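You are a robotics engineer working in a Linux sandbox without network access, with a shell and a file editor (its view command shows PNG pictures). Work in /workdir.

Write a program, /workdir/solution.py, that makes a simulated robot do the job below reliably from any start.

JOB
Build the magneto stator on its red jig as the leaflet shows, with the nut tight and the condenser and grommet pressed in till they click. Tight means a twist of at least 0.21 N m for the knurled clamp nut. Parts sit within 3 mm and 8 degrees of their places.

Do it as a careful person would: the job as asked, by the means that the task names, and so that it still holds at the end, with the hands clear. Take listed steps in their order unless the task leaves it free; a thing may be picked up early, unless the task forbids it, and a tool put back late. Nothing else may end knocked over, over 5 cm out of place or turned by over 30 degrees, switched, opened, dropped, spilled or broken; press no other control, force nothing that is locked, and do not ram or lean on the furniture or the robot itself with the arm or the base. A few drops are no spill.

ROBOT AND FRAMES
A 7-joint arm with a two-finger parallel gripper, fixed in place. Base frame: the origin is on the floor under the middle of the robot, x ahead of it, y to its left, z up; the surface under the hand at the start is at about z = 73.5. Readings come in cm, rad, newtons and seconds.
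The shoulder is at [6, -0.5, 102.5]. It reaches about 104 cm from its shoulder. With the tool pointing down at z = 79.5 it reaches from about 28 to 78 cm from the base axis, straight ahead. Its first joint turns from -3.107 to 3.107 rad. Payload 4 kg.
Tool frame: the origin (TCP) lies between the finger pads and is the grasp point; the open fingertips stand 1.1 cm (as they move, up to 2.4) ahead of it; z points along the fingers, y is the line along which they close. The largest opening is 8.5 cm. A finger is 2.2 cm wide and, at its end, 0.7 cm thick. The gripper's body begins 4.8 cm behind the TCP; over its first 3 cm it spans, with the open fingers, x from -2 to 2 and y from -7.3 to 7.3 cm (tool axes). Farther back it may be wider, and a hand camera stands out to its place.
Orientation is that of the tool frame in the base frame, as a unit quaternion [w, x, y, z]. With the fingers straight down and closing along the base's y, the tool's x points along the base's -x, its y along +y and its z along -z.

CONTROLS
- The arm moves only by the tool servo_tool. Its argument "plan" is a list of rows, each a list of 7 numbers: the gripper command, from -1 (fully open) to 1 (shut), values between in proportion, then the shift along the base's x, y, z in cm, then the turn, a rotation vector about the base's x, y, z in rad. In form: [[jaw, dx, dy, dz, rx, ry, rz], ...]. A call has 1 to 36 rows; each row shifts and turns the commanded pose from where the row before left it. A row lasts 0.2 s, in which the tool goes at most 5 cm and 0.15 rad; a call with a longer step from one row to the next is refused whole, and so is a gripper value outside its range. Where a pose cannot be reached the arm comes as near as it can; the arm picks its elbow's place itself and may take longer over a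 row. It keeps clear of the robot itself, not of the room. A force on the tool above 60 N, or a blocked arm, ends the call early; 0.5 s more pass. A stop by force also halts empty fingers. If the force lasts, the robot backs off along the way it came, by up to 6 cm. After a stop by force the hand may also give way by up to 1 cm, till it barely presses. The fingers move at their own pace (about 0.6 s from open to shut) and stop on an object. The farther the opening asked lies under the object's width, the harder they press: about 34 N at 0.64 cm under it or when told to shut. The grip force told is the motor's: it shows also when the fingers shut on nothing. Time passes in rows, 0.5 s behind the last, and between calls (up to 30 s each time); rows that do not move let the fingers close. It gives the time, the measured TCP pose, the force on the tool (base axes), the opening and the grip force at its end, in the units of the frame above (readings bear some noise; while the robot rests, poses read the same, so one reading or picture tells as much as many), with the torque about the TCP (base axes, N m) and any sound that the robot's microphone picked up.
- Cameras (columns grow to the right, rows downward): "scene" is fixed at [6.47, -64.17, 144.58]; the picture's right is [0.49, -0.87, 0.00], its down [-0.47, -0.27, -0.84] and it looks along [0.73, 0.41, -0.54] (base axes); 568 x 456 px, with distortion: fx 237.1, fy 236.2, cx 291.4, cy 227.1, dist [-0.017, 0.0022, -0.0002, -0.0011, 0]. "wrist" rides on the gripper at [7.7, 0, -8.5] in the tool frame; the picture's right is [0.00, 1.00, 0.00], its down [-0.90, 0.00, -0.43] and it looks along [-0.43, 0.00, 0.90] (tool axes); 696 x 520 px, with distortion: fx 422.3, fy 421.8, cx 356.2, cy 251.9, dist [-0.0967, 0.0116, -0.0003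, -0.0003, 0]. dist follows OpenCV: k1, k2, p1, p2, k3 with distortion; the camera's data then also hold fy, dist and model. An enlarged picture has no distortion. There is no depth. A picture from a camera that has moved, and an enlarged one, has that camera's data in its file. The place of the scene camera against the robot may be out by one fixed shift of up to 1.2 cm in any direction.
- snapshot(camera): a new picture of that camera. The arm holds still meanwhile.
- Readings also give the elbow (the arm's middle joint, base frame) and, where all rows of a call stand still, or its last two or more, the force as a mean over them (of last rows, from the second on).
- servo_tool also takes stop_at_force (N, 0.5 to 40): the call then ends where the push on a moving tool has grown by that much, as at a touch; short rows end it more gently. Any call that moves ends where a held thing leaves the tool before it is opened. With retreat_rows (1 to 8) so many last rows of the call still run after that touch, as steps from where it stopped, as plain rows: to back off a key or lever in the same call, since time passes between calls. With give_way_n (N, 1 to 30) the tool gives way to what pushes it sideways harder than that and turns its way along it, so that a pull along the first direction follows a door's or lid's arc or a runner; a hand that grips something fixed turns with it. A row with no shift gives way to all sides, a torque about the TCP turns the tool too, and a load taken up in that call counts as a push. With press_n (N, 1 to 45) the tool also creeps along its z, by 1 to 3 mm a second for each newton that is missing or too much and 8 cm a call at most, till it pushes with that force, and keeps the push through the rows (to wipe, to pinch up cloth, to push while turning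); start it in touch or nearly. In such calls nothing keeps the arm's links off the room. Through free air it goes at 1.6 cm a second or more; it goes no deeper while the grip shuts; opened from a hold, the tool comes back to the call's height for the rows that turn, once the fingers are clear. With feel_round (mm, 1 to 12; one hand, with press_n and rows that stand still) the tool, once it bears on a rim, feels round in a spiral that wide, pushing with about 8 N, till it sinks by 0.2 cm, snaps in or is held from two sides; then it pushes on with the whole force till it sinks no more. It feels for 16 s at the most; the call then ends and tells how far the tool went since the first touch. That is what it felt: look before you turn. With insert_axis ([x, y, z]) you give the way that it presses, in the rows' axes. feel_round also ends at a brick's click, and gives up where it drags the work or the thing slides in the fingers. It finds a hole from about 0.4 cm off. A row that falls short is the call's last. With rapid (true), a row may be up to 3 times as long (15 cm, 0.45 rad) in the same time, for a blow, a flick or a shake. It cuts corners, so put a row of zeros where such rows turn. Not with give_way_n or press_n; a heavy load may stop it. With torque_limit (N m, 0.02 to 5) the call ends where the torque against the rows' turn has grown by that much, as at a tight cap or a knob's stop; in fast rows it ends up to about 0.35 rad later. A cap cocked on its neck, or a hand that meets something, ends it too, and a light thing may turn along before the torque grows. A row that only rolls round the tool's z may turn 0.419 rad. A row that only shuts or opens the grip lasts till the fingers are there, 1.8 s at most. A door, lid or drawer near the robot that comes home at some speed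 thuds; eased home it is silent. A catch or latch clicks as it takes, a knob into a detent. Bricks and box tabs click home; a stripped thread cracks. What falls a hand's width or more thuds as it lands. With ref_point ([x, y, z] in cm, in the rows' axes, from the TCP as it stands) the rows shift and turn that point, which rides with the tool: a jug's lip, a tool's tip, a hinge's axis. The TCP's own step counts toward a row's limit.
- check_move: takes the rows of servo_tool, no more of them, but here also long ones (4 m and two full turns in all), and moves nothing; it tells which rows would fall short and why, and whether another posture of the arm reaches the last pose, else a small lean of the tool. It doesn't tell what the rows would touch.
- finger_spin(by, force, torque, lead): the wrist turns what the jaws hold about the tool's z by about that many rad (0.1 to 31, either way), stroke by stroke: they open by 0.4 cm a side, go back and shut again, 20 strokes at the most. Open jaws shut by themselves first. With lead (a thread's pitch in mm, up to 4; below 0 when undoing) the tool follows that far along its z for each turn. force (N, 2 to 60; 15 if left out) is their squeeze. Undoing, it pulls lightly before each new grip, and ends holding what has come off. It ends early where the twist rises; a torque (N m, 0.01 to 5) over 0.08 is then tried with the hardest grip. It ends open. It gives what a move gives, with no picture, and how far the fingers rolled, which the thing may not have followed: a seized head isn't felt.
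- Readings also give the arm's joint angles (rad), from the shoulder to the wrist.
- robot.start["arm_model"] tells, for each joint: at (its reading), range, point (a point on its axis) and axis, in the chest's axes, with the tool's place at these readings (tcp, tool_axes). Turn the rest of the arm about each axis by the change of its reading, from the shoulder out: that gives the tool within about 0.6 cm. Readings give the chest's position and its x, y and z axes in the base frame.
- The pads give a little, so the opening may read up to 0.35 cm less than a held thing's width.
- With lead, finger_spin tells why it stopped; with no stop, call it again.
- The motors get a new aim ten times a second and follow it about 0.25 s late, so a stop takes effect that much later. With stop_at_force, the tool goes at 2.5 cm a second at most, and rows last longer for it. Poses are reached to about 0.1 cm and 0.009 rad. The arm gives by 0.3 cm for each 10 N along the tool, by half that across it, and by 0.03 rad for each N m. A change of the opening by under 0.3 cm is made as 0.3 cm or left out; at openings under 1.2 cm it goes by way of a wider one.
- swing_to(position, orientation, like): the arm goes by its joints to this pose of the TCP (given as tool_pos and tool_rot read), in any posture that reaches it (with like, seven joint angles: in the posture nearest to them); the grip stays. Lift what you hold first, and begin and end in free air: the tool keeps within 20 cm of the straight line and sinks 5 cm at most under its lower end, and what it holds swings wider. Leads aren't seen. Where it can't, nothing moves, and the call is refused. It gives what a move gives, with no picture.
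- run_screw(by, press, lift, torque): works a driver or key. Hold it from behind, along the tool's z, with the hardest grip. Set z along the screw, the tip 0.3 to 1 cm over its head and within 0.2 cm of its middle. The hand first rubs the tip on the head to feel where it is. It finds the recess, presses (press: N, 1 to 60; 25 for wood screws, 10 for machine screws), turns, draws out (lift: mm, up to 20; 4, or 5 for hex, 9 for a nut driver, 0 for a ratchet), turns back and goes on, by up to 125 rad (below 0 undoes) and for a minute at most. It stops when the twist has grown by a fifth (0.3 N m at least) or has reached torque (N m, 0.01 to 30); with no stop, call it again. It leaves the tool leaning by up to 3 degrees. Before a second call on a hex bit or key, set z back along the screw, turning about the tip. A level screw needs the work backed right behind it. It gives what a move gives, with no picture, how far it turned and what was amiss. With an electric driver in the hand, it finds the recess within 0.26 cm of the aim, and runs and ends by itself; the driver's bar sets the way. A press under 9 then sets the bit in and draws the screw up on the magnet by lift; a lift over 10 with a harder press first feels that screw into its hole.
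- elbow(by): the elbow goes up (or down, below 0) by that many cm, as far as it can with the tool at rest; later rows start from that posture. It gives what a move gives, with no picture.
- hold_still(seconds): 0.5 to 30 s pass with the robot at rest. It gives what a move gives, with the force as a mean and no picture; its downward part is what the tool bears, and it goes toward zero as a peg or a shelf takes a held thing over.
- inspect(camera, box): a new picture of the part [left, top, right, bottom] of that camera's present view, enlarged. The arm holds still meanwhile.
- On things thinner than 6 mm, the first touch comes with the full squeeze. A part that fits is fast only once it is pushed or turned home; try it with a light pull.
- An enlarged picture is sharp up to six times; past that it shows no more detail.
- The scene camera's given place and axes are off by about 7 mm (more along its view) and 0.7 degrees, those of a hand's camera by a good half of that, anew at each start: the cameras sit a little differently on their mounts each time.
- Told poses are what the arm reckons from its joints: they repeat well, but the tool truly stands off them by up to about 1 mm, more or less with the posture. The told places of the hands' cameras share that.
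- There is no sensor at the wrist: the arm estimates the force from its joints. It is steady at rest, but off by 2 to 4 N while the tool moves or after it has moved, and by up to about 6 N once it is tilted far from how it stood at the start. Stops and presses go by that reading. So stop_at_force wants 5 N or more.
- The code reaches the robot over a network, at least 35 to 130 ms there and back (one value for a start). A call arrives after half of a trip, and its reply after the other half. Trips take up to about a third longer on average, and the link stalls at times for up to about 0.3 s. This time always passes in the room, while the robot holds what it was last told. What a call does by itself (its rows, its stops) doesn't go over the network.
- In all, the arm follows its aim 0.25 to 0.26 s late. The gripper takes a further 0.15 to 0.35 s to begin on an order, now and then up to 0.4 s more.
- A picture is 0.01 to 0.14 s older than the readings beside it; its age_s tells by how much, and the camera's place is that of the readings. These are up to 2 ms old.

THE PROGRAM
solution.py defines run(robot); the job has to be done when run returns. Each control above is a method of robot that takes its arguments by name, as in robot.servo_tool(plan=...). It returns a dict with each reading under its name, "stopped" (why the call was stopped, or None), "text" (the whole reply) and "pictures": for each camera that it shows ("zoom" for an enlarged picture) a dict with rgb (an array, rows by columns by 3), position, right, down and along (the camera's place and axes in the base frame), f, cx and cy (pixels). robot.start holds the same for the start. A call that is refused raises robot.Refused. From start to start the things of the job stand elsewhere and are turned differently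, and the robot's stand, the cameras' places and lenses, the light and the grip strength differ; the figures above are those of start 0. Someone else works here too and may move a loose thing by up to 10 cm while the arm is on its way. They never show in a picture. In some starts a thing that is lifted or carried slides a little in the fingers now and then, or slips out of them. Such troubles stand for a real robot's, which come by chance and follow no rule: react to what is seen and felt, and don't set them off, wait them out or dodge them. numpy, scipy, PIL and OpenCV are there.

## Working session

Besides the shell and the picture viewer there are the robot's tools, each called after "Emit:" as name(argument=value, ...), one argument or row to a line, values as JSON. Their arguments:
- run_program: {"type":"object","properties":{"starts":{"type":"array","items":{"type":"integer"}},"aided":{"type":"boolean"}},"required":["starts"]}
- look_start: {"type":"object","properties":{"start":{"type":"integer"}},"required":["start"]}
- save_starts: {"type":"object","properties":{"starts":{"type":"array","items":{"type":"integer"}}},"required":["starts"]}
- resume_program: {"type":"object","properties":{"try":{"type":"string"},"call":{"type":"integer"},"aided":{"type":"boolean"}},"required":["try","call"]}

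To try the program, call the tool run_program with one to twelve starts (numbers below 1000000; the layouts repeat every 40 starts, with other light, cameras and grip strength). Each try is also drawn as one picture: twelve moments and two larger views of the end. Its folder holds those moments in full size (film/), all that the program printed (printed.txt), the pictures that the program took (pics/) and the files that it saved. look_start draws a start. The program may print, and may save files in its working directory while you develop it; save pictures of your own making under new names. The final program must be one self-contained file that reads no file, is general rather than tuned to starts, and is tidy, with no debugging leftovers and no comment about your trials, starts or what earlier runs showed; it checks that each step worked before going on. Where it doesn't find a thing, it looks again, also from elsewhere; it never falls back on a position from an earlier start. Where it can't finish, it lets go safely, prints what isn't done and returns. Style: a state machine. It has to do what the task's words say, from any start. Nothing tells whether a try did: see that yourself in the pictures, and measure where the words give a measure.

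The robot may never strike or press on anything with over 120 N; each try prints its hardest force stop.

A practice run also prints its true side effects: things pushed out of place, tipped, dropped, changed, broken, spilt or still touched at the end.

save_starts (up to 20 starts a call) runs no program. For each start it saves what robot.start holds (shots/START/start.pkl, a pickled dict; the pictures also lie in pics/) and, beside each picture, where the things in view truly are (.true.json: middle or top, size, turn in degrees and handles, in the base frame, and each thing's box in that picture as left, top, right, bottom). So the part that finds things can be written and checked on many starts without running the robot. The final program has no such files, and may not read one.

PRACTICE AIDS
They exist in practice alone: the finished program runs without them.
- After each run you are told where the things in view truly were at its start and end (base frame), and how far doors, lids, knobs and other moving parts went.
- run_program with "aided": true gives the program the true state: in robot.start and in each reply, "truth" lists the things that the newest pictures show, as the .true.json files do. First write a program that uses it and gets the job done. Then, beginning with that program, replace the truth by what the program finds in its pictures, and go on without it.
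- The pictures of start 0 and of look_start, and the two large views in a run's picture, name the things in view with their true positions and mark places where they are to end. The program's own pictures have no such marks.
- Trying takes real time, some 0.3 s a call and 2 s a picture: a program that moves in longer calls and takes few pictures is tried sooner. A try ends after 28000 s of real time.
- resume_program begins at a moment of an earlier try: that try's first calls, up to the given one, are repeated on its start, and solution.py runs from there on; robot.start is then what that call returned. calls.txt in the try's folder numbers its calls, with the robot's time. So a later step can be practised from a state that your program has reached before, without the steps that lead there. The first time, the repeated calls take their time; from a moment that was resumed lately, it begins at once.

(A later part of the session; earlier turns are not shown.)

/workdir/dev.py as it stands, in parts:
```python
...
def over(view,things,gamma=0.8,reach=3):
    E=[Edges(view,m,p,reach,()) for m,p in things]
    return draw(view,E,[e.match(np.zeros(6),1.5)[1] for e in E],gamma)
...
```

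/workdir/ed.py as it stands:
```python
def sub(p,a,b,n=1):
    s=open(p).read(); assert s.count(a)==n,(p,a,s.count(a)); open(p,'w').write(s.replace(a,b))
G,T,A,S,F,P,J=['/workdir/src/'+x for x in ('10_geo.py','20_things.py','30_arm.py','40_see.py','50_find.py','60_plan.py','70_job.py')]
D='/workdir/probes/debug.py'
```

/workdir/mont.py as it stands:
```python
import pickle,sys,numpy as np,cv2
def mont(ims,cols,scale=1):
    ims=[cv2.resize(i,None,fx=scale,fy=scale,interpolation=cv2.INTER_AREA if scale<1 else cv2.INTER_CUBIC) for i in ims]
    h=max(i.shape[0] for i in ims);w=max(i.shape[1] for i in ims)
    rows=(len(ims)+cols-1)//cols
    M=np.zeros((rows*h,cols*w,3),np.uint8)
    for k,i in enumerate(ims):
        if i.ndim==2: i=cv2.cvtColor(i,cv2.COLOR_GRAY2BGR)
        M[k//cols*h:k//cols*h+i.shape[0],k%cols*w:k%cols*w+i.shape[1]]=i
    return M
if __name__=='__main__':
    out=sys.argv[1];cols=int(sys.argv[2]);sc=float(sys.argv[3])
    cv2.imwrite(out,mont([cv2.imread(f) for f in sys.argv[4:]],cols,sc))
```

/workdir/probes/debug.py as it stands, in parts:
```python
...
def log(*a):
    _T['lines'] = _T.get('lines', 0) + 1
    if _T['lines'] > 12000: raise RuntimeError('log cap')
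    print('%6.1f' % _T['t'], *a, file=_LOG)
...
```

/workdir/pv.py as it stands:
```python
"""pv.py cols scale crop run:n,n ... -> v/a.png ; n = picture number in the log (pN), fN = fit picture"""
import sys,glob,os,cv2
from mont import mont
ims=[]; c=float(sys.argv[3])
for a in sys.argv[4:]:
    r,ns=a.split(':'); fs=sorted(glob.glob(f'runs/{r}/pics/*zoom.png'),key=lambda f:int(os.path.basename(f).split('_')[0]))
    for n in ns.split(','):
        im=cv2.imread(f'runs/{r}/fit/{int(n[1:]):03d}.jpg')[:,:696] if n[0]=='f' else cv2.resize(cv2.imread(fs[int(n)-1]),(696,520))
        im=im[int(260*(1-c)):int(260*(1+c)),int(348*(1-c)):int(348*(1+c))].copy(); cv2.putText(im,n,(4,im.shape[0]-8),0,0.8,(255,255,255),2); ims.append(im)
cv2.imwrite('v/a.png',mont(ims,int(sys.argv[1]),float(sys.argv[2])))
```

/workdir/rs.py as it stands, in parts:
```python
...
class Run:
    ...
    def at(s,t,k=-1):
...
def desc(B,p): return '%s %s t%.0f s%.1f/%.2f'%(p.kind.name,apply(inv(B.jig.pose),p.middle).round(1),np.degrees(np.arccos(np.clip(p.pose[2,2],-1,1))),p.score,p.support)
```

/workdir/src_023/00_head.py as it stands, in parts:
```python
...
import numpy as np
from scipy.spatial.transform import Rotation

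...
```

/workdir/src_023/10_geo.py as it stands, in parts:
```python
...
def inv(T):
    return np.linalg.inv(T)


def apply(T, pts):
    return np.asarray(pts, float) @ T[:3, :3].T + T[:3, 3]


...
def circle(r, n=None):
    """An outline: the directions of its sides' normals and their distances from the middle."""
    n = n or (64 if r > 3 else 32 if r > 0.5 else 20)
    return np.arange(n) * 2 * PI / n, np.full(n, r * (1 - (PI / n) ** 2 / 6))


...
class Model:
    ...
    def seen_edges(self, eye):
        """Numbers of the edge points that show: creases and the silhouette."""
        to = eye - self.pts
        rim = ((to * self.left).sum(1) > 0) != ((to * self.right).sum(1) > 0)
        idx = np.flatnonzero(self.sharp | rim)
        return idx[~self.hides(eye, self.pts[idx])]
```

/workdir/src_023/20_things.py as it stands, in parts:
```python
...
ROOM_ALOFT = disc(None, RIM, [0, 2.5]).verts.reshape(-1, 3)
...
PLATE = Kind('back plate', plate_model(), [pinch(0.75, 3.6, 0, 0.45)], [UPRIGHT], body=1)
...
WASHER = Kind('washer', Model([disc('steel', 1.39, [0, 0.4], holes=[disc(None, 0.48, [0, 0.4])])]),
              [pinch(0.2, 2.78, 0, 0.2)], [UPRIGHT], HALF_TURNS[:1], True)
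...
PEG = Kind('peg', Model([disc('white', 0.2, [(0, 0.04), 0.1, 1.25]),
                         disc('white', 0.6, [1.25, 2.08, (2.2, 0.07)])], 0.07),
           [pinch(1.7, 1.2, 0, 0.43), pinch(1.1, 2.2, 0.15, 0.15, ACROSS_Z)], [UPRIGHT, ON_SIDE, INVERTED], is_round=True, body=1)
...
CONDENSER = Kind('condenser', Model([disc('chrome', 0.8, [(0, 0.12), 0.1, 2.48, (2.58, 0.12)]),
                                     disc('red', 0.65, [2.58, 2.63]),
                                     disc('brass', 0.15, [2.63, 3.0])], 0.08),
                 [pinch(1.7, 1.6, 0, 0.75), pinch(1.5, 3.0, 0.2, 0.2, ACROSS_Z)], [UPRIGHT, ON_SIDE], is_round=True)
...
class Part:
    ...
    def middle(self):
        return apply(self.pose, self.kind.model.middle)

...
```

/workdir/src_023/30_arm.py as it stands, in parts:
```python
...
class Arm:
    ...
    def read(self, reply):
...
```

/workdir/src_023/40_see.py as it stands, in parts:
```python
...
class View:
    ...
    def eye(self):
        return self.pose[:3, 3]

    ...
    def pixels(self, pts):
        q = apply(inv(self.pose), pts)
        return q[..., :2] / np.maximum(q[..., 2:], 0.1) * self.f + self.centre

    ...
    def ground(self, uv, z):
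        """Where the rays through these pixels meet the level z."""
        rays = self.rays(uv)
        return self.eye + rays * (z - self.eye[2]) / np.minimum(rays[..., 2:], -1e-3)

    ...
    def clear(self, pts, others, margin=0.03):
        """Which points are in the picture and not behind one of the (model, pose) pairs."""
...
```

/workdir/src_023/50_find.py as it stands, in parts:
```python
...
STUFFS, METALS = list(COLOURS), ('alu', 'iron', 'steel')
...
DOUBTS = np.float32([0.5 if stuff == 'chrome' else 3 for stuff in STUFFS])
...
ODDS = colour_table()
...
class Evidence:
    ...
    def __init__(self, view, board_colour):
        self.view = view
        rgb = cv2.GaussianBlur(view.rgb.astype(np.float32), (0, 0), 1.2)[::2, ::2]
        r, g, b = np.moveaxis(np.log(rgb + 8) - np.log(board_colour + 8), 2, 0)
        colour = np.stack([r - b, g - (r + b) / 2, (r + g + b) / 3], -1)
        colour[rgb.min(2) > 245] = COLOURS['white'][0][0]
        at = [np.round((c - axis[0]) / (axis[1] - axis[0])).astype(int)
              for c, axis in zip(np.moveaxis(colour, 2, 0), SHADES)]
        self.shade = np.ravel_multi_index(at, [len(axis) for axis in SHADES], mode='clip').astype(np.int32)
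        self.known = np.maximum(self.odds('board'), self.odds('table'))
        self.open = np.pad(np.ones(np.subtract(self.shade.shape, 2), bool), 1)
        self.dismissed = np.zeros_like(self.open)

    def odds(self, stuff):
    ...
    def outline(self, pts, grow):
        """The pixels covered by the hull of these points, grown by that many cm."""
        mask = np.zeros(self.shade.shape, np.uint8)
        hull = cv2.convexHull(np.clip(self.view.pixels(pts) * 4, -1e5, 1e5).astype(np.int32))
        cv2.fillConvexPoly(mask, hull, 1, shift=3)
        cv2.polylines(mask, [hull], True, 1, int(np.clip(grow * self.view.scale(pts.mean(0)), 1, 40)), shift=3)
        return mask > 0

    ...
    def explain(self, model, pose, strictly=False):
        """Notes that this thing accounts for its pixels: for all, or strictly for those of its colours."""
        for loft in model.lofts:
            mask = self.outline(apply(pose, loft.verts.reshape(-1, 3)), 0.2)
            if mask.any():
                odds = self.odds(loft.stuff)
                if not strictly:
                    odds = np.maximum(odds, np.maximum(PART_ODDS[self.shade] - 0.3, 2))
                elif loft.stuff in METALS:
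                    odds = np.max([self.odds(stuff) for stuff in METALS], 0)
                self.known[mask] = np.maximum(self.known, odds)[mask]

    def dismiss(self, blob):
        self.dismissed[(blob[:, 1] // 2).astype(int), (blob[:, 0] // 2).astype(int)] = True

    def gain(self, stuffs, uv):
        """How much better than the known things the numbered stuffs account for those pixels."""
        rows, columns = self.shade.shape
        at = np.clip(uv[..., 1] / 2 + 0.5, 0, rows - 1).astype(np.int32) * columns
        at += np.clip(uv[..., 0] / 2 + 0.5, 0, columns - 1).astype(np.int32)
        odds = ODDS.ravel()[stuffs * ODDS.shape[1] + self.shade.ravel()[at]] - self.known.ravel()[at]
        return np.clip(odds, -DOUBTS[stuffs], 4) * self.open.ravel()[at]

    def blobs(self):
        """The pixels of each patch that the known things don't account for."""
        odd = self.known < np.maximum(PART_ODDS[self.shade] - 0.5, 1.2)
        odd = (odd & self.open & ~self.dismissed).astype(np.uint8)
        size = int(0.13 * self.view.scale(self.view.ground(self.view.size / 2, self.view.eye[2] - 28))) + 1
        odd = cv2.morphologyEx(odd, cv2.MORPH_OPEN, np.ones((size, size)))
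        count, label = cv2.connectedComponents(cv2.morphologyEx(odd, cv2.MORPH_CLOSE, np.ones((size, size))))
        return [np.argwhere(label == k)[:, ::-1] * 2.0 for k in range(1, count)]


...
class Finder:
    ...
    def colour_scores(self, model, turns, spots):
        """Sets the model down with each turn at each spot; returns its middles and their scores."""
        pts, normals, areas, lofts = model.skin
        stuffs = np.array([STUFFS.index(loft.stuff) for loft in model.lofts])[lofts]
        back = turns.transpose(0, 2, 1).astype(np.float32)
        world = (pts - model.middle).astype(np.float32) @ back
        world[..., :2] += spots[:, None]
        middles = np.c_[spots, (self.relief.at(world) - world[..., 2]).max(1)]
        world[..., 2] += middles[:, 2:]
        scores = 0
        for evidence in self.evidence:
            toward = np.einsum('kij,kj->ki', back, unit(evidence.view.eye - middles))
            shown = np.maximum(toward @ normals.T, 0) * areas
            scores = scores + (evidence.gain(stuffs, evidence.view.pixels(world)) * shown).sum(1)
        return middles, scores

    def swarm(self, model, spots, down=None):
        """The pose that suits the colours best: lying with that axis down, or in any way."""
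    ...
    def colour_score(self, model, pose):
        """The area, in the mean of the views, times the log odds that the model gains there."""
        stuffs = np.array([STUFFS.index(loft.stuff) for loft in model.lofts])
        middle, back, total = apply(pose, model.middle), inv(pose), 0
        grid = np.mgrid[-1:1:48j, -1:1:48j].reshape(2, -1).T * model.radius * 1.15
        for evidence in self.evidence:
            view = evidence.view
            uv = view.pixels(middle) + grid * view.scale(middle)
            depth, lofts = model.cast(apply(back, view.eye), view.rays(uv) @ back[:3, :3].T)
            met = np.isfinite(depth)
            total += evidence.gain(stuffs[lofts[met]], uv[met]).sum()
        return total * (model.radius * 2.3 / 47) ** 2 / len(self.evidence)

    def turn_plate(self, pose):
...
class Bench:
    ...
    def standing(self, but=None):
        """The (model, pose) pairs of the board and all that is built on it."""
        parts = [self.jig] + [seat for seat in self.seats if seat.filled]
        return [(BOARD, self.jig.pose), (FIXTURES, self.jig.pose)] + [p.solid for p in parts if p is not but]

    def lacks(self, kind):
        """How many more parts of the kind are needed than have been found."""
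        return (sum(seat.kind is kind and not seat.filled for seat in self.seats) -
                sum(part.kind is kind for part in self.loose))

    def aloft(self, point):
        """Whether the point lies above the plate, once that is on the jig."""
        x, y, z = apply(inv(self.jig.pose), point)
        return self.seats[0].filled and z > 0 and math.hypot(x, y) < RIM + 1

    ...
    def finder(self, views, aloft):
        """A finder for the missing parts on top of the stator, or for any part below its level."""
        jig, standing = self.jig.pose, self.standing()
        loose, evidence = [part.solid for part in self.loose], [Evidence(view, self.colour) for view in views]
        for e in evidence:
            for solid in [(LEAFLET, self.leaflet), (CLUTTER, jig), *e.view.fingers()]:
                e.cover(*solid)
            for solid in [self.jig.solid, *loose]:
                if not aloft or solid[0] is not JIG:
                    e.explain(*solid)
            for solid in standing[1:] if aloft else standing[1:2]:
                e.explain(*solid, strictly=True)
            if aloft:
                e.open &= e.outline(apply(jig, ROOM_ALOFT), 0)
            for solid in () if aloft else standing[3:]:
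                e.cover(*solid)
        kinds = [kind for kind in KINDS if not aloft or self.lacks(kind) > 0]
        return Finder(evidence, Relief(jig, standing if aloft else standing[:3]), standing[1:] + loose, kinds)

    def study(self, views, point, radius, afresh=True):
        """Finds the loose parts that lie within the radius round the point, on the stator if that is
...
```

```bash
cd /workdir && sed -n 95,233p src/10_geo.py; python3 pv.py 3 0.62 1 025_start34:47,48,54,55,56,57
```

```text
    """An outline: the directions of its sides' normals and their distances from the middle."""
    n = n or (64 if r > 3 else 32 if r > 0.5 else 20)
    return np.arange(n) * 2 * PI / n, np.full(n, r * (1 - (PI / n) ** 2 / 6))


def hexagon(flats):
    return (np.arange(6) + 0.5) * PI / 3, np.full(6, flats / 2)


def rect(a, b, r=0.0):
    ang = np.arange(20 if r else 4) * 2 * PI / (20 if r else 4)
    return ang, np.abs(np.cos(ang)) * (a / 2 - r) + np.abs(np.sin(ang)) * (b / 2 - r) + r


class Loft:
    """A convex solid: an outline swept along z through rings (z, inset), less convex holes."""

    def __init__(self, stuff, outline, rings, at=None, holes=(), edged=True):
        self.stuff, self.holes, self.edged = stuff, holes, edged
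        at = np.eye(4) if at is None else at
        rings = np.array([r if isinstance(r, tuple) else (r, 0.0) for r in rings], float)
        ang, dist = outline
        side = np.c_[np.cos(ang), np.sin(ang)]
        pairs = np.stack([np.roll(side, 1, 0), side], 1)
        verts = []
        for z, inset in rings:
            xy = np.linalg.solve(pairs, (np.c_[np.roll(dist, 1), dist] - inset)[..., None])[..., 0]
            verts.append(np.c_[xy, np.full(len(xy), z)])
        bands = [unit(np.c_[side * dz, np.full(len(side), di)]) for dz, di in np.diff(rings, axis=0)]
        self.verts = apply(at, np.array(verts))
        self.bands = np.array(bands) @ at[:3, :3].T
        self.axis = at[:3, 2]
        self.normals = np.vstack([*self.bands, -self.axis, self.axis])
        corners = self.verts.reshape(-1, 3)
        self.offsets = (corners @ self.normals.T).max(0)
        self.middle = (corners.min(0) + corners.max(0)) / 2
        self.radius = norm(corners - self.middle).max()

    def edges(self):
        """Rows of both ends of each edge and the normals of the two faces that meet there."""
        cap = np.tile(self.axis, (self.verts.shape[1], 1))
        faces = [-cap, *self.bands, cap]
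        rows = [np.hstack([v, np.roll(v, -1, 0), faces[k], faces[k + 1]])
                for k, v in enumerate(self.verts)]
        rows += [np.hstack([self.verts[k], self.verts[k + 1], np.roll(b, 1, 0), b])
                 for k, b in enumerate(self.bands)]
        return np.vstack(rows)

    def span(self, eye, rays, grow=0.0):
        """Where each ray from the eye enters and leaves the convex hull."""
        speed = rays @ self.normals.T
        speed[np.abs(speed) < 1e-9] = 1e-9
        t = (self.offsets + grow - self.normals @ eye) / speed
        return np.where(speed < 0, t, -1e9).max(1), np.where(speed > 0, t, 1e9).min(1)

    def hit(self, eye, rays, shrink=0.0):
        """How far along each unit ray the solid is met (inf: it is missed)."""
        out = np.full(len(rays), np.inf)
        to = self.middle - eye
        near = np.flatnonzero(to @ to - (rays @ to) ** 2 < self.radius ** 2)
        if len(near):
            first, last = self.span(eye, rays[near], -shrink)
            for hole in self.holes:
                begin, end = hole.span(eye, rays[near], shrink + 1e-4)
                first = np.where((begin <= first) & (first < end), end, first)
            out[near] = np.where((first < last) & (first > 0), first, np.inf)
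        return out

    def distance(self, pts):
        """A lower bound of each point's distance from the convex hull, below 0 inside it."""
        return (pts @ self.normals.T - self.offsets).max(-1)


class Model:
    """A rigid thing made of lofts, with points sampled along its edges."""

    def __init__(self, lofts, pitch=0.1, marks=()):
        self.lofts = lofts
        self.corners = np.vstack([s.verts.reshape(-1, 3) for s in lofts])
        self.middle = (self.corners.min(0) + self.corners.max(0)) / 2
        self.radius = norm(self.corners - self.middle).max()
        rows = [s.edges() for s in lofts if s.edged]
        rows += [h.edges() for s in lofts for h in s.holes if h.edged]
        for outline, at in marks:
            flat = Loft(None, outline, [-1, 0], at).edges()
            rows.append(flat[len(outline[0]):2 * len(outline[0])])
        a, b, left, right = np.split(np.vstack(rows), 4, axis=1)
        count = np.ceil(norm(b - a) / pitch - 0.013).astype(int)
        k = np.repeat(np.arange(len(a)), count)
        part = (np.concatenate([np.arange(n) for n in count]) + 0.5) / count[k]
        self.pts = a[k] + (b - a)[k] * part[:, None]
        self.along = unit(b - a)[k]
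        self.length = norm(b - a)[k] / count[k]
        self.left, self.right = left[k], right[k]
        self.sharp = (self.left * self.right).sum(1) < np.cos(np.radians(28))

    def cast(self, eye, rays, shrink=0.0):
        """Depth of each ray's first hit, and the number of the loft that it meets."""
        depth = np.array([s.hit(eye, rays, shrink) for s in self.lofts])
        return depth.min(0), depth.argmin(0)

    @cached_property
    def skin(self):
        """Evenly spread surface points: places, normals, areas and the numbers of their lofts."""
        rng, hits = np.random.default_rng(0), []
        for way in unit(rng.standard_normal((60, 3))):
            spots = np.cross(way, rng.standard_normal((250, 3)))
            spots = unit(spots) * np.sqrt(rng.random((250, 1))) * self.radius
            eye = self.middle + way * 200
            rays = unit(self.middle + spots - eye)
            depth, loft = self.cast(eye, rays)
            met = np.isfinite(depth)
            hits.append(np.c_[eye + rays[met] * depth[met, None], loft[met]])
        hits, rows = np.vstack(hits), []
        for k, loft in enumerate(self.lofts):
            pts = hits[hits[:, 3] == k, :3]
            pts = pts[loft.distance(pts) > -0.01]
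            away, owner, chosen = np.full(len(pts), np.inf), np.zeros(len(pts), int), []
            for n in range(min(len(pts), 6 + 150 * len(pts) // len(hits))):
                chosen.append(pts[away.argmax()])
                new = norm(pts - chosen[-1])
                owner[new < away], away = n, np.minimum(away, new)
            for point, count in zip(chosen, np.bincount(owner) * max(1, 0.03 * len(hits) / (len(pts) + 1))):
                normal = loft.normals[(loft.normals @ point - loft.offsets).argmax()]
                rows.append([*point, *normal, count * 4 * PI * self.radius ** 2 / (60 * 250), k])
        rows = np.array(rows, np.float32)
        return rows[:, :3], rows[:, 3:6], rows[:, 6], rows[:, 7].astype(int)

    def hides(self, eye, pts, margin=0.0):
        """Which points lie behind this thing, as seen from the eye."""
        to = pts - eye
        return self.cast(eye, unit(to), 0.004 - margin)[0] < norm(to) - 0.02

    def seen_edges(self, eye):
        """Numbers of the edge points that show: creases and the silhouette."""
        to = eye - self.pts
        rim = ((to * self.left).sum(1) > 0) != ((to * self.right).sum(1) > 0)
        idx = np.flatnonzero(self.sharp | rim)
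        return idx[~self.hides(eye, self.pts[idx])]
```

View /workdir/v/a.png

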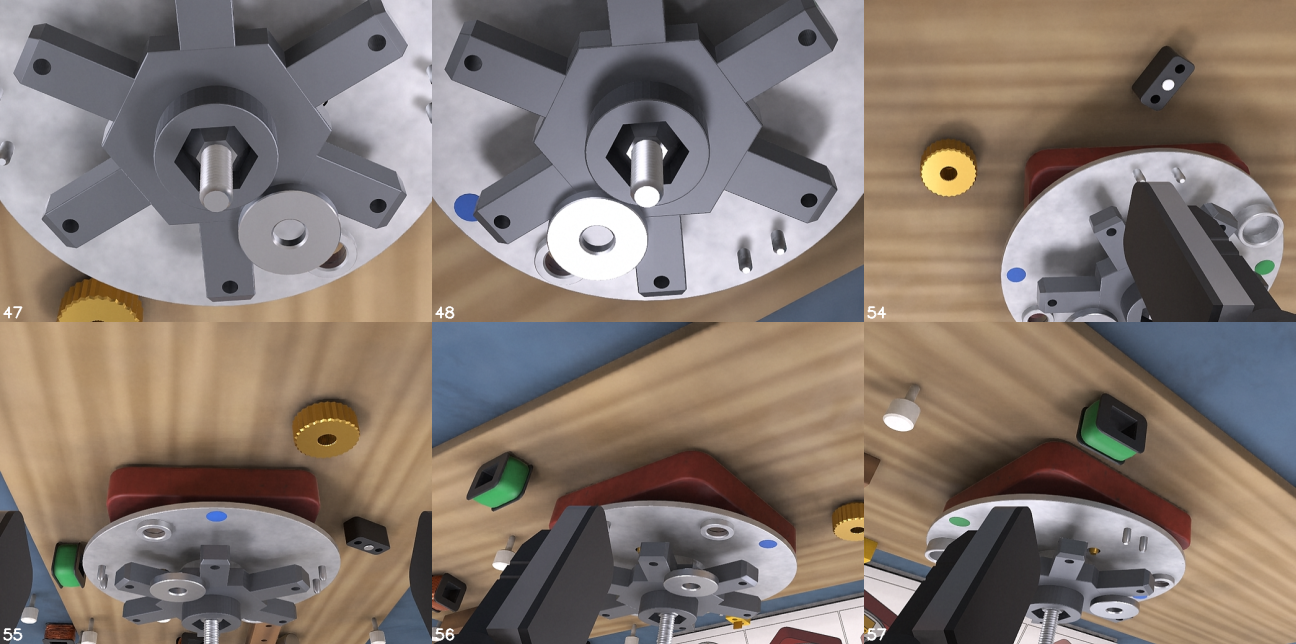

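```bash
cd /workdir && cp -r src src_025 && python3 - <<'E'
from ed import *
sub(F,"""                elif loft.stuff in METALS:
                    odds = np.max([self.odds(stuff) for stuff in METALS], 0)
                self.known[mask] = np.maximum(self.known, odds)[mask]
""","""                elif loft.stuff in METALS:
                    odds = np.max([self.odds(stuff) for stuff in METALS], 0)
                self.known[mask] = (odds if loft is PLATE.model.lofts[0] else np.maximum(self.known, odds))[mask]

    def doubt(self, solids):
        \"\"\"Takes nothing for known among edges that these things lack: metal on metal shows only so.\"\"\"
        view, scale = self.view, self.view.scale(solids[0][1][:3, 3]) / 2
        light = np.uint8(np.clip(90 * np.log(view.smooth / 16 + 1), 0, 255))
        lines = (cv2.dilate(cv2.Canny(light, 14, 32), np.ones((2, 2)))[::2, ::2] > 0) & self.open
        own = np.zeros(lines.shape, np.uint8)
        for model, pose in solids:
            pts = apply(pose, model.pts[model.seen_edges(apply(inv(pose), view.eye))])
            for u, v in view.pixels(pts[view.clear(pts, solids, 0.1)]) / 2:
                cv2.circle(own, (round(u), round(v)), int(0.13 * scale + 1), 1, -1)
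            for loft in model.lofts:
                if loft.radius < 3 and loft.stuff not in ('alu', 'iron'):
                    own |= self.outline(apply(pose, loft.verts.reshape(-1, 3)), 0.25)
        lines &= own == 0
        count, label = cv2.connectedComponents(cv2.dilate(np.uint8(lines), np.ones((int(0.45 * scale) + 1,) * 2)))
        for uv in (np.argwhere(lines & (label == k))[:, ::-1] for k in range(1, count)):
            if len(uv) > 1.5 * scale:
                self.known[cv2.fillConvexPoly(np.zeros_like(own), cv2.convexHull(uv.astype(np.int32)), 1) > 0] = 0
        self.lines, self.own = lines, own
""")
sub(F,"""                e.open &= e.outline(apply(jig, ROOM_ALOFT), 0)
""","""                e.open &= e.outline(apply(jig, ROOM_ALOFT), 0)
                if any(self.lacks(kind) > 0 for kind in (WASHER, PEG, CONDENSER)):
                    e.doubt(standing[2:] + loose)
""")
E
cat > q20.py <<'E'
from rs import *
ims=[]
for a in sys.argv[1:]:
    r,t,ns=a.split(':'); R=Run(r); B,arm,S=R.at(float(t))
    for n in ns.split(','):
        v=R.view(int(n)); t0=time.time(); e=B.finder([v],True).evidence[0]
        im=v.rgb[::2,::2,::-1].copy()
        im[e.own>0]=im[e.own>0]*0.6; im[~e.open]//=3
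        for b in e.blobs():
            m=np.zeros(im.shape[:2],np.uint8); m[(b[:,1]//2).astype(int),(b[:,0]//2).astype(int)]=1
            cv2.drawContours(im,cv2.findContours(m,0,1)[0],-1,(0,255,255),1)
        im[e.lines]=(0,0,255); ims.append(im)
while len(ims)%4: ims.append(ims[0]*0)
cv2.imwrite('v/a.png',np.vstack([np.hstack(ims[k:k+4]) for k in range(0,len(ims),4)]))
E
grep -h "SEARCH_ST" runs/025_start{38,40}/log.txt | grep cond | cut -c1-50; python3 q20.py 025_start34:243.6:47,48,55,56 025_start38:1637.3:252,253,259,264 025_start40:1452.3:208,209,215,220
```

```text
1637.3 SEARCH_STATOR condenser  p258 
1699.8 SEARCH_STATOR condenser  p276 
1424.0 SEARCH_STATOR condenser  p214 
1500.6 SEARCH_STATOR condenser  p235 
1525.5 SEARCH_STATOR condenser  p241 
```

View /workdir/v/a.png

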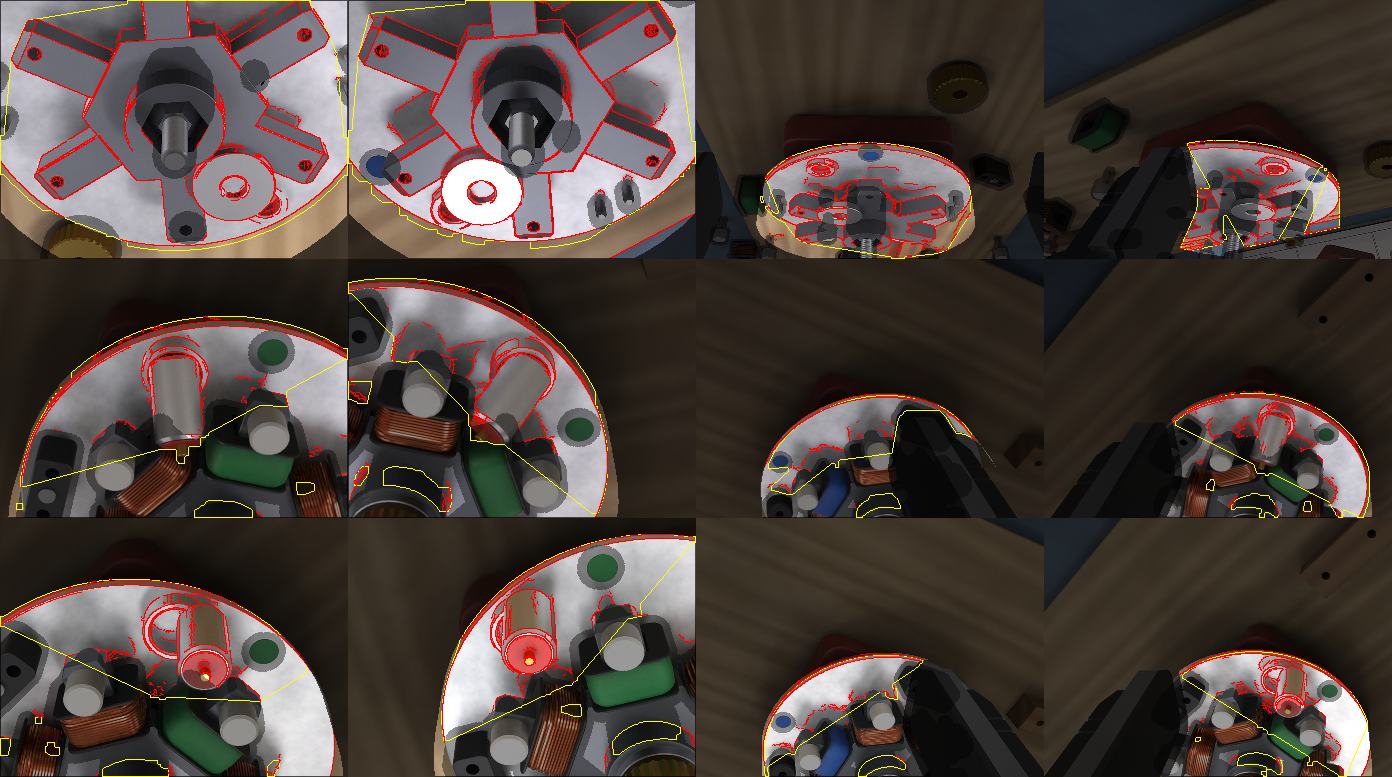

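```bash
cd /workdir && python3 - <<'E'
from ed import *
sub(F,"view.pixels(pts[view.clear(pts, solids, 0.1)]) / 2","view.pixels(pts[view.clear(pts, solids, -0.1)]) / 2")
sub(F,"cv2.Canny(light, 14, 32)","cv2.Canny(light, 20, 50)")
E
grep -h "REVIEW" runs/025_start{32,35,39}/log.txt | cut -c1-50;  python3 q20.py 025_start34:243.6:47,48,55,56 025_start38:1637.3:252,253,254,264 025_start40:1452.3:208,209,210,220
```

```text
 899.9 REVIEW peg  p112 
1526.2 REVIEW   p229 
1006.4 REVIEW peg  p135 
1807.2 REVIEW   p286 
 857.9 REVIEW peg  p122 
1666.2 REVIEW   p258 
```

View /workdir/v/a.png

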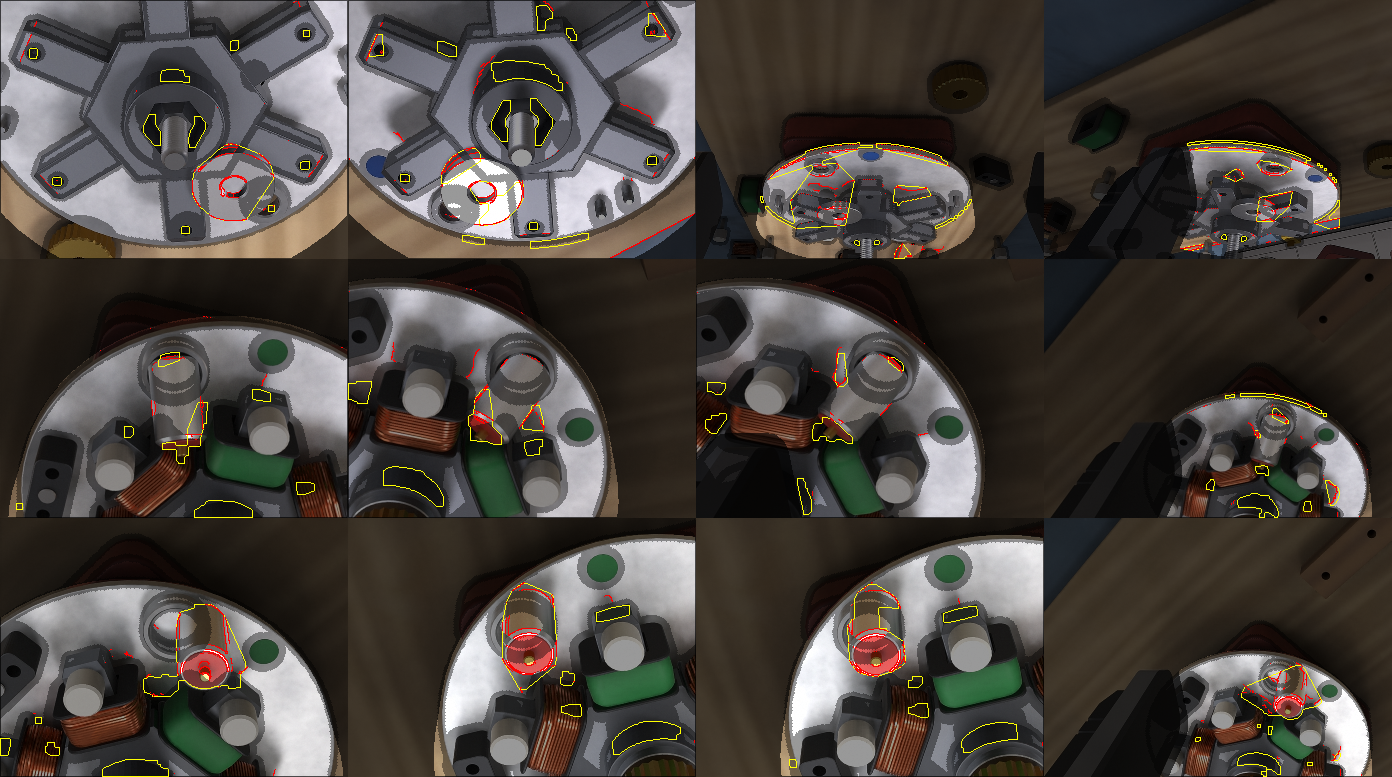

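```bash
cd /workdir && python3 - <<'E'
from ed import *
s=open(F).read()
a=s.index("    def doubt(self, solids):"); b=s.index("    def dismiss(self, blob):")
s=s[:a]+'''    def trace(self, solids):
        """Maps the edges that these things lack, by strength and doubled angle: metal on metal shows only so."""
        view, scale = self.view, self.view.scale(solids[0][1][:3, 3])
        dv, du = np.gradient(np.log(view.smooth + 20), axis=(0, 1))
        lines = ((dv - 1j * du) ** 2).sum(2)[::2, ::2]
        strange = np.uint8(self.open)
        for model, pose in solids:
            pts = apply(pose, model.pts[model.seen_edges(apply(inv(pose), view.eye))])
            for u, v in view.pixels(pts[view.clear(pts, solids, -0.1)]) / 2:
                cv2.circle(strange, (round(u), round(v)), int(0.06 * scale + 1), 0, -1)
            for loft in model.lofts:
                if loft.radius < 3 and loft.stuff not in ('alu', 'iron'):
                    strange[self.outline(apply(pose, loft.verts.reshape(-1, 3)), 0.2)] = 0
        self.lines = gaussian_filter(strange * lines / (abs(lines) + 0.003), 0.06 * scale) * 0.06 * scale

    def line_scores(self, model, turns, middles):
        """How much of the model's edges lies on the traced ones, for each of many poses."""
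        some = slice(None, None, len(model.pts) // 150 + 1)
        back = turns.transpose(0, 2, 1)
        world = (model.pts[some] - model.middle) @ back + middles[:, None]
        toward = np.einsum('kij,kj->ki', back, self.view.eye - middles)
        left, right = toward @ model.left[some].T > 0, toward @ model.right[some].T > 0
        uv = self.view.pixels(world)
        run = (self.view.pixels(world + model.along[some] * model.length[some, None] @ back) - uv) @ (1, 1j)
        lines = self.lines.ravel()[self.places(uv)] * np.conj(run) ** 2 / (abs(run) + 1e-6)
        shown = (left != right) | (left & model.sharp[some])
        return (lines.real * shown).sum(1) * some.step / self.view.scale(middles[0])

'''+s[b:]
open(F,'w').write(s)
sub(F,"""    def gain(self, stuffs, uv):
        \"\"\"How much better than the known things the numbered stuffs account for those pixels.\"\"\"
        rows, columns = self.shade.shape
        at = np.clip(uv[..., 1] / 2 + 0.5, 0, rows - 1).astype(np.int32) * columns
        at += np.clip(uv[..., 0] / 2 + 0.5, 0, columns - 1).astype(np.int32)
""","""    def places(self, uv):
        rows, columns = self.shade.shape
        return (np.clip(uv[..., 1] / 2 + 0.5, 0, rows - 1).astype(np.int32) * columns +
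                np.clip(uv[..., 0] / 2 + 0.5, 0, columns - 1).astype(np.int32))

    def gain(self, stuffs, uv):
        \"\"\"How much better than the known things the numbered stuffs account for those pixels.\"\"\"
        at = self.places(uv)
""")
sub(F,"""        self.dismissed = np.zeros_like(self.open)
""","""        self.dismissed, self.lines = np.zeros_like(self.open), None
""")
sub(F,"""        odd = (odd & self.open & ~self.dismissed).astype(np.uint8)
        size = int(0.13 * self.view.scale(self.view.ground(self.view.size / 2, self.view.eye[2] - 28))) + 1
""","""        size = int(0.13 * self.view.scale(self.view.ground(self.view.size / 2, self.view.eye[2] - 28))) + 1
        if self.lines is not None:
            odd |= cv2.dilate(np.uint8(abs(self.lines) > 0.55), np.ones((2 * size, 2 * size))) > 0
        odd = (odd & self.open & ~self.dismissed).astype(np.uint8)
""")
sub(F,"e.doubt(standing[2:] + loose)","e.trace(standing[2:] + loose)")
sub(F,"""(evidence.gain(stuffs, evidence.view.pixels(world)) * shown).sum(1)
""","""(evidence.gain(stuffs, evidence.view.pixels(world)) * shown).sum(1)
            if evidence.lines is not None:
                scores = scores + 2 * evidence.line_scores(model, turns, middles)
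""")
E
cat src/00_head.py; sed -i 's/^from scipy.spatial.transform import Rotation/from scipy.ndimage import gaussian_filter\n&/' src/00_head.py
sed -i 's/im\[e.own>0\]=im\[e.own>0\]\*0.6; //; s/im\[e.lines\]=(0,0,255); /a=np.clip(abs(e.lines),0,1)[...,None]; im=np.uint8(im*(1-a)+a*(0,0,255)); /' q20.py;  python3 q20.py 025_start34:243.6:47,48 025_start38:1637.3:252,253 025_start40:1452.3:208,209 025_start35:1807.2:287,288
```

```text
import math
from collections import Counter
from contextlib import suppress
from functools import cached_property, lru_cache
from itertools import product

import cv2
import numpy as np
from scipy.spatial.transform import Rotation

PI = np.pi
cv2.setNumThreads(1)Traceback (most recent call last):
  File "/workdir/q20.py", line 12, in <module>
    a=np.clip(abs(e.lines),0,1)[...,None]; im=np.uint8(im*(1-a)+a*(0,0,255)); ims.append(im)
              ~~~^^^^^^^^^
TypeError: bad operand type for abs(): 'NoneType'
```

View /workdir/v/a.png

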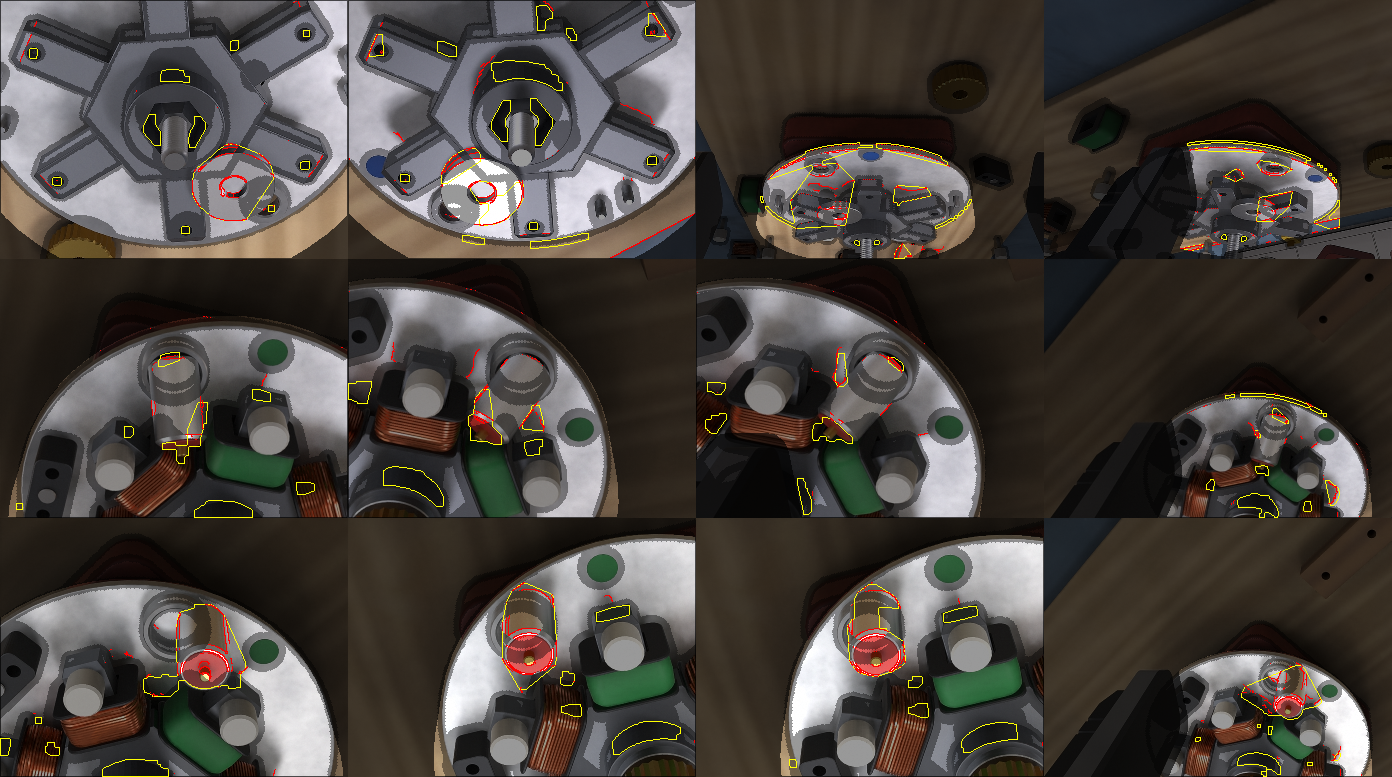

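```bash
cd /workdir && cat > q21.py <<'E'
# aloft study: run:t:views[:kind to be taken as missing]
from rs import *
ims=[]
for a in sys.argv[1:]:
    r,t,ns,*k=a.split(':'); R=Run(r); B,arm,S=R.at(float(t))
    B.loose=[p for p in B.loose if not B.aloft(p.middle) and p.kind is not S['seat'].kind]
    V=[R.view(int(n)) for n in ns.split(',')]; t0=time.process_time(); B.lumps=[]
    F=B.study(V,apply(B.jig.pose,(0,0,1)),8)
    print(a,'%.0fs'%(time.process_time()-t0),[desc(B,p) for p in F],'lumps',[desc(B,p) for p in B.lumps])
    ims.append(cv2.resize(over(V[0],[p.solid for p in F]),(348,260),interpolation=cv2.INTER_AREA))
while len(ims)%4: ims.append(ims[0]*0)
cv2.imwrite('v/a.png',np.vstack([np.hstack(ims[k:k+4]) for k in range(0,len(ims),4)]))
E
T="025_start34:243.6:47,48 025_start34:243.6:55 025_start38:1637.3:252,253 025_start38:1637.3:264 025_start40:1452.3:208,209 025_start40:1452.3:220 025_start35:1006.4:136,137,138 025_start39:857.9:123,124,125"; python3 q21.py $T
```

```text
025_start34:243.6:47,48 7s [] lumps []
025_start34:243.6:55 2s [] lumps []
025_start38:1637.3:252,253 8s [] lumps []
025_start38:1637.3:264 5s ['condenser [ 2.9 -4.7  2.5] t44 s6.5/0.95'] lumps []
025_start40:1452.3:208,209 9s ['condenser [ 2.6 -6.   2.6] t0 s13.8/0.92'] lumps ['condenser [ 2.6 -6.   2.7] t0 s4.2/0.92', 'condenser [ 2.5 -6.   2.6] t2 s4.8/0.89', 'condenser [ 2.6 -6.   2.7] t1 s5.0/0.92']
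025_start40:1452.3:220 3s ['condenser [ 2.6 -6.   2.6] t0 s14.4/0.98'] lumps ['condenser [ 2.5 -6.   2.6] t1 s4.9/0.99']
025_start35:1006.4:136,137,138 22s [] lumps []
025_start39:857.9:123,124,125 22s ['peg [-9.8  5.1 -2. ] t0 s5.3/0.90'] lumps []
```

```bash
cd /workdir && python3 - <<'E'
from ed import *
sub(F,"""        odds = ODDS.ravel()[stuffs * ODDS.shape[1] + self.shade.ravel()[at]] - self.known.ravel()[at]
        return np.clip(odds, -DOUBTS[stuffs], 4) * self.open.ravel()[at]
""","""        odds = ODDS.ravel()[stuffs * ODDS.shape[1] + self.shade.ravel()[at]]
        least = -DOUBTS[stuffs] * (1 if self.lines is None else odds < 1.5)
        return np.clip(odds - self.known.ravel()[at], least, 4) * self.open.ravel()[at]
""")
sub(F,"""            total += evidence.gain(stuffs[lofts[met]], uv[met]).sum()
        return total * (model.radius * 2.3 / 47) ** 2 / len(self.evidence)
""","""            total += evidence.gain(stuffs[lofts[met]], uv[met]).sum() * (model.radius * 2.3 / 47) ** 2
            total += evidence.line_scores(model, pose[None, :3, :3], middle[None])[0]
        return total / len(self.evidence)
""")
sub(F,"""            if evidence.lines is not None:
                scores = scores + 2 * evidence.line_scores(model, turns, middles)
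""","""            scores += 2 * evidence.line_scores(model, turns, middles)
""")
sub(F,"""        some = slice(None, None, len(model.pts) // 150 + 1)
""","""        if self.lines is None:
            return np.zeros(len(turns))
        some = slice(None, None, len(model.pts) // 150 + 1)
""")
E
T="025_start34:243.6:47,48 025_start34:243.6:55 025_start38:1637.3:252,253 025_start38:1637.3:264 025_start40:1452.3:208,209 025_start40:1452.3:220 025_start35:1006.4:136,137,138 025_start39:857.9:123,124,125"; python3 q21.py $T | cut -c1-250
```

```text
025_start34:243.6:47,48 26s ['washer [-1.7  2.9  2.4] t180 s11.1/0.86', 'washer [-1.7  2.9  2.4] t180 s10.0/0.84', 'washer [-1.8  2.9  2.4] t180 s7.9/0.80', 'washer [-1.7  2.9  2.4] t179 s10.0/0.89', 'washer [-1.7  2.9  2.4] t177 s9.7/0.84', 'washer 
025_start34:243.6:55 5s ['washer [2.2 3.8 1.1] t26 s6.4/0.69', 'washer [-1.7  2.7  2.4] t0 s8.7/0.99'] lumps ['washer [-2.5  4.2  0.9] t27 s3.3/0.57', 'washer [2.2 3.9 1.1] t27 s3.8/0.70', 'washer [-2.4  4.1  1. ] t30 s3.2/0.44', 'washer [-2.3  4.2  
025_start38:1637.3:252,253 21s ['condenser [ 2.7 -4.4  2. ] t47 s10.4/0.85', 'condenser [ 2.8 -4.6  2.2] t51 s7.2/0.75', 'condenser [ 2.8 -4.6  2.3] t55 s6.6/0.77', 'condenser [ 2.9 -4.5  2.4] t47 s7.1/0.77'] lumps ['condenser [-3.  -4.1  2.9] t123 s
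025_start38:1637.3:264 10s ['condenser [-0.4 -5.6  4.2] t135 s9.6/0.60', 'condenser [-0.3 -5.7  4.4] t134 s9.2/0.57', 'condenser [ 3.1 -5.   2.3] t128 s11.4/0.89', 'condenser [ 3.1 -5.1  2.4] t130 s8.9/0.91', 'condenser [ 3.1 -5.   2.3] t127 s6.6/0.9
025_start40:1452.3:208,209 23s ['condenser [ 2.6 -6.   2.6] t0 s28.5/0.92', 'condenser [ 2.6 -6.   2.6] t0 s18.9/0.93', 'condenser [ 2.5 -6.   2.6] t0 s19.6/0.91', 'condenser [ 2.6 -6.   2.6] t0 s18.5/0.92', 'condenser [ 2.6 -6.   2.7] t1 s20.8/0.93'
025_start40:1452.3:220 11s ['condenser [ 2.6 -6.   2.6] t0 s26.0/0.98', 'condenser [ 2.5 -6.   2.6] t0 s12.0/0.98', 'condenser [ 2.6 -6.   2.6] t0 s11.9/0.98', 'condenser [ 2.6 -6.   2.6] t0 s15.1/0.98', 'condenser [ 2.7 -6.2  2.6] t7 s15.1/0.90', 'c
025_start35:1006.4:136,137,138 27s [] lumps []
025_start39:857.9:123,124,125 29s ['peg [-9.8  5.1 -2. ] t0 s6.0/0.90'] lumps []
```

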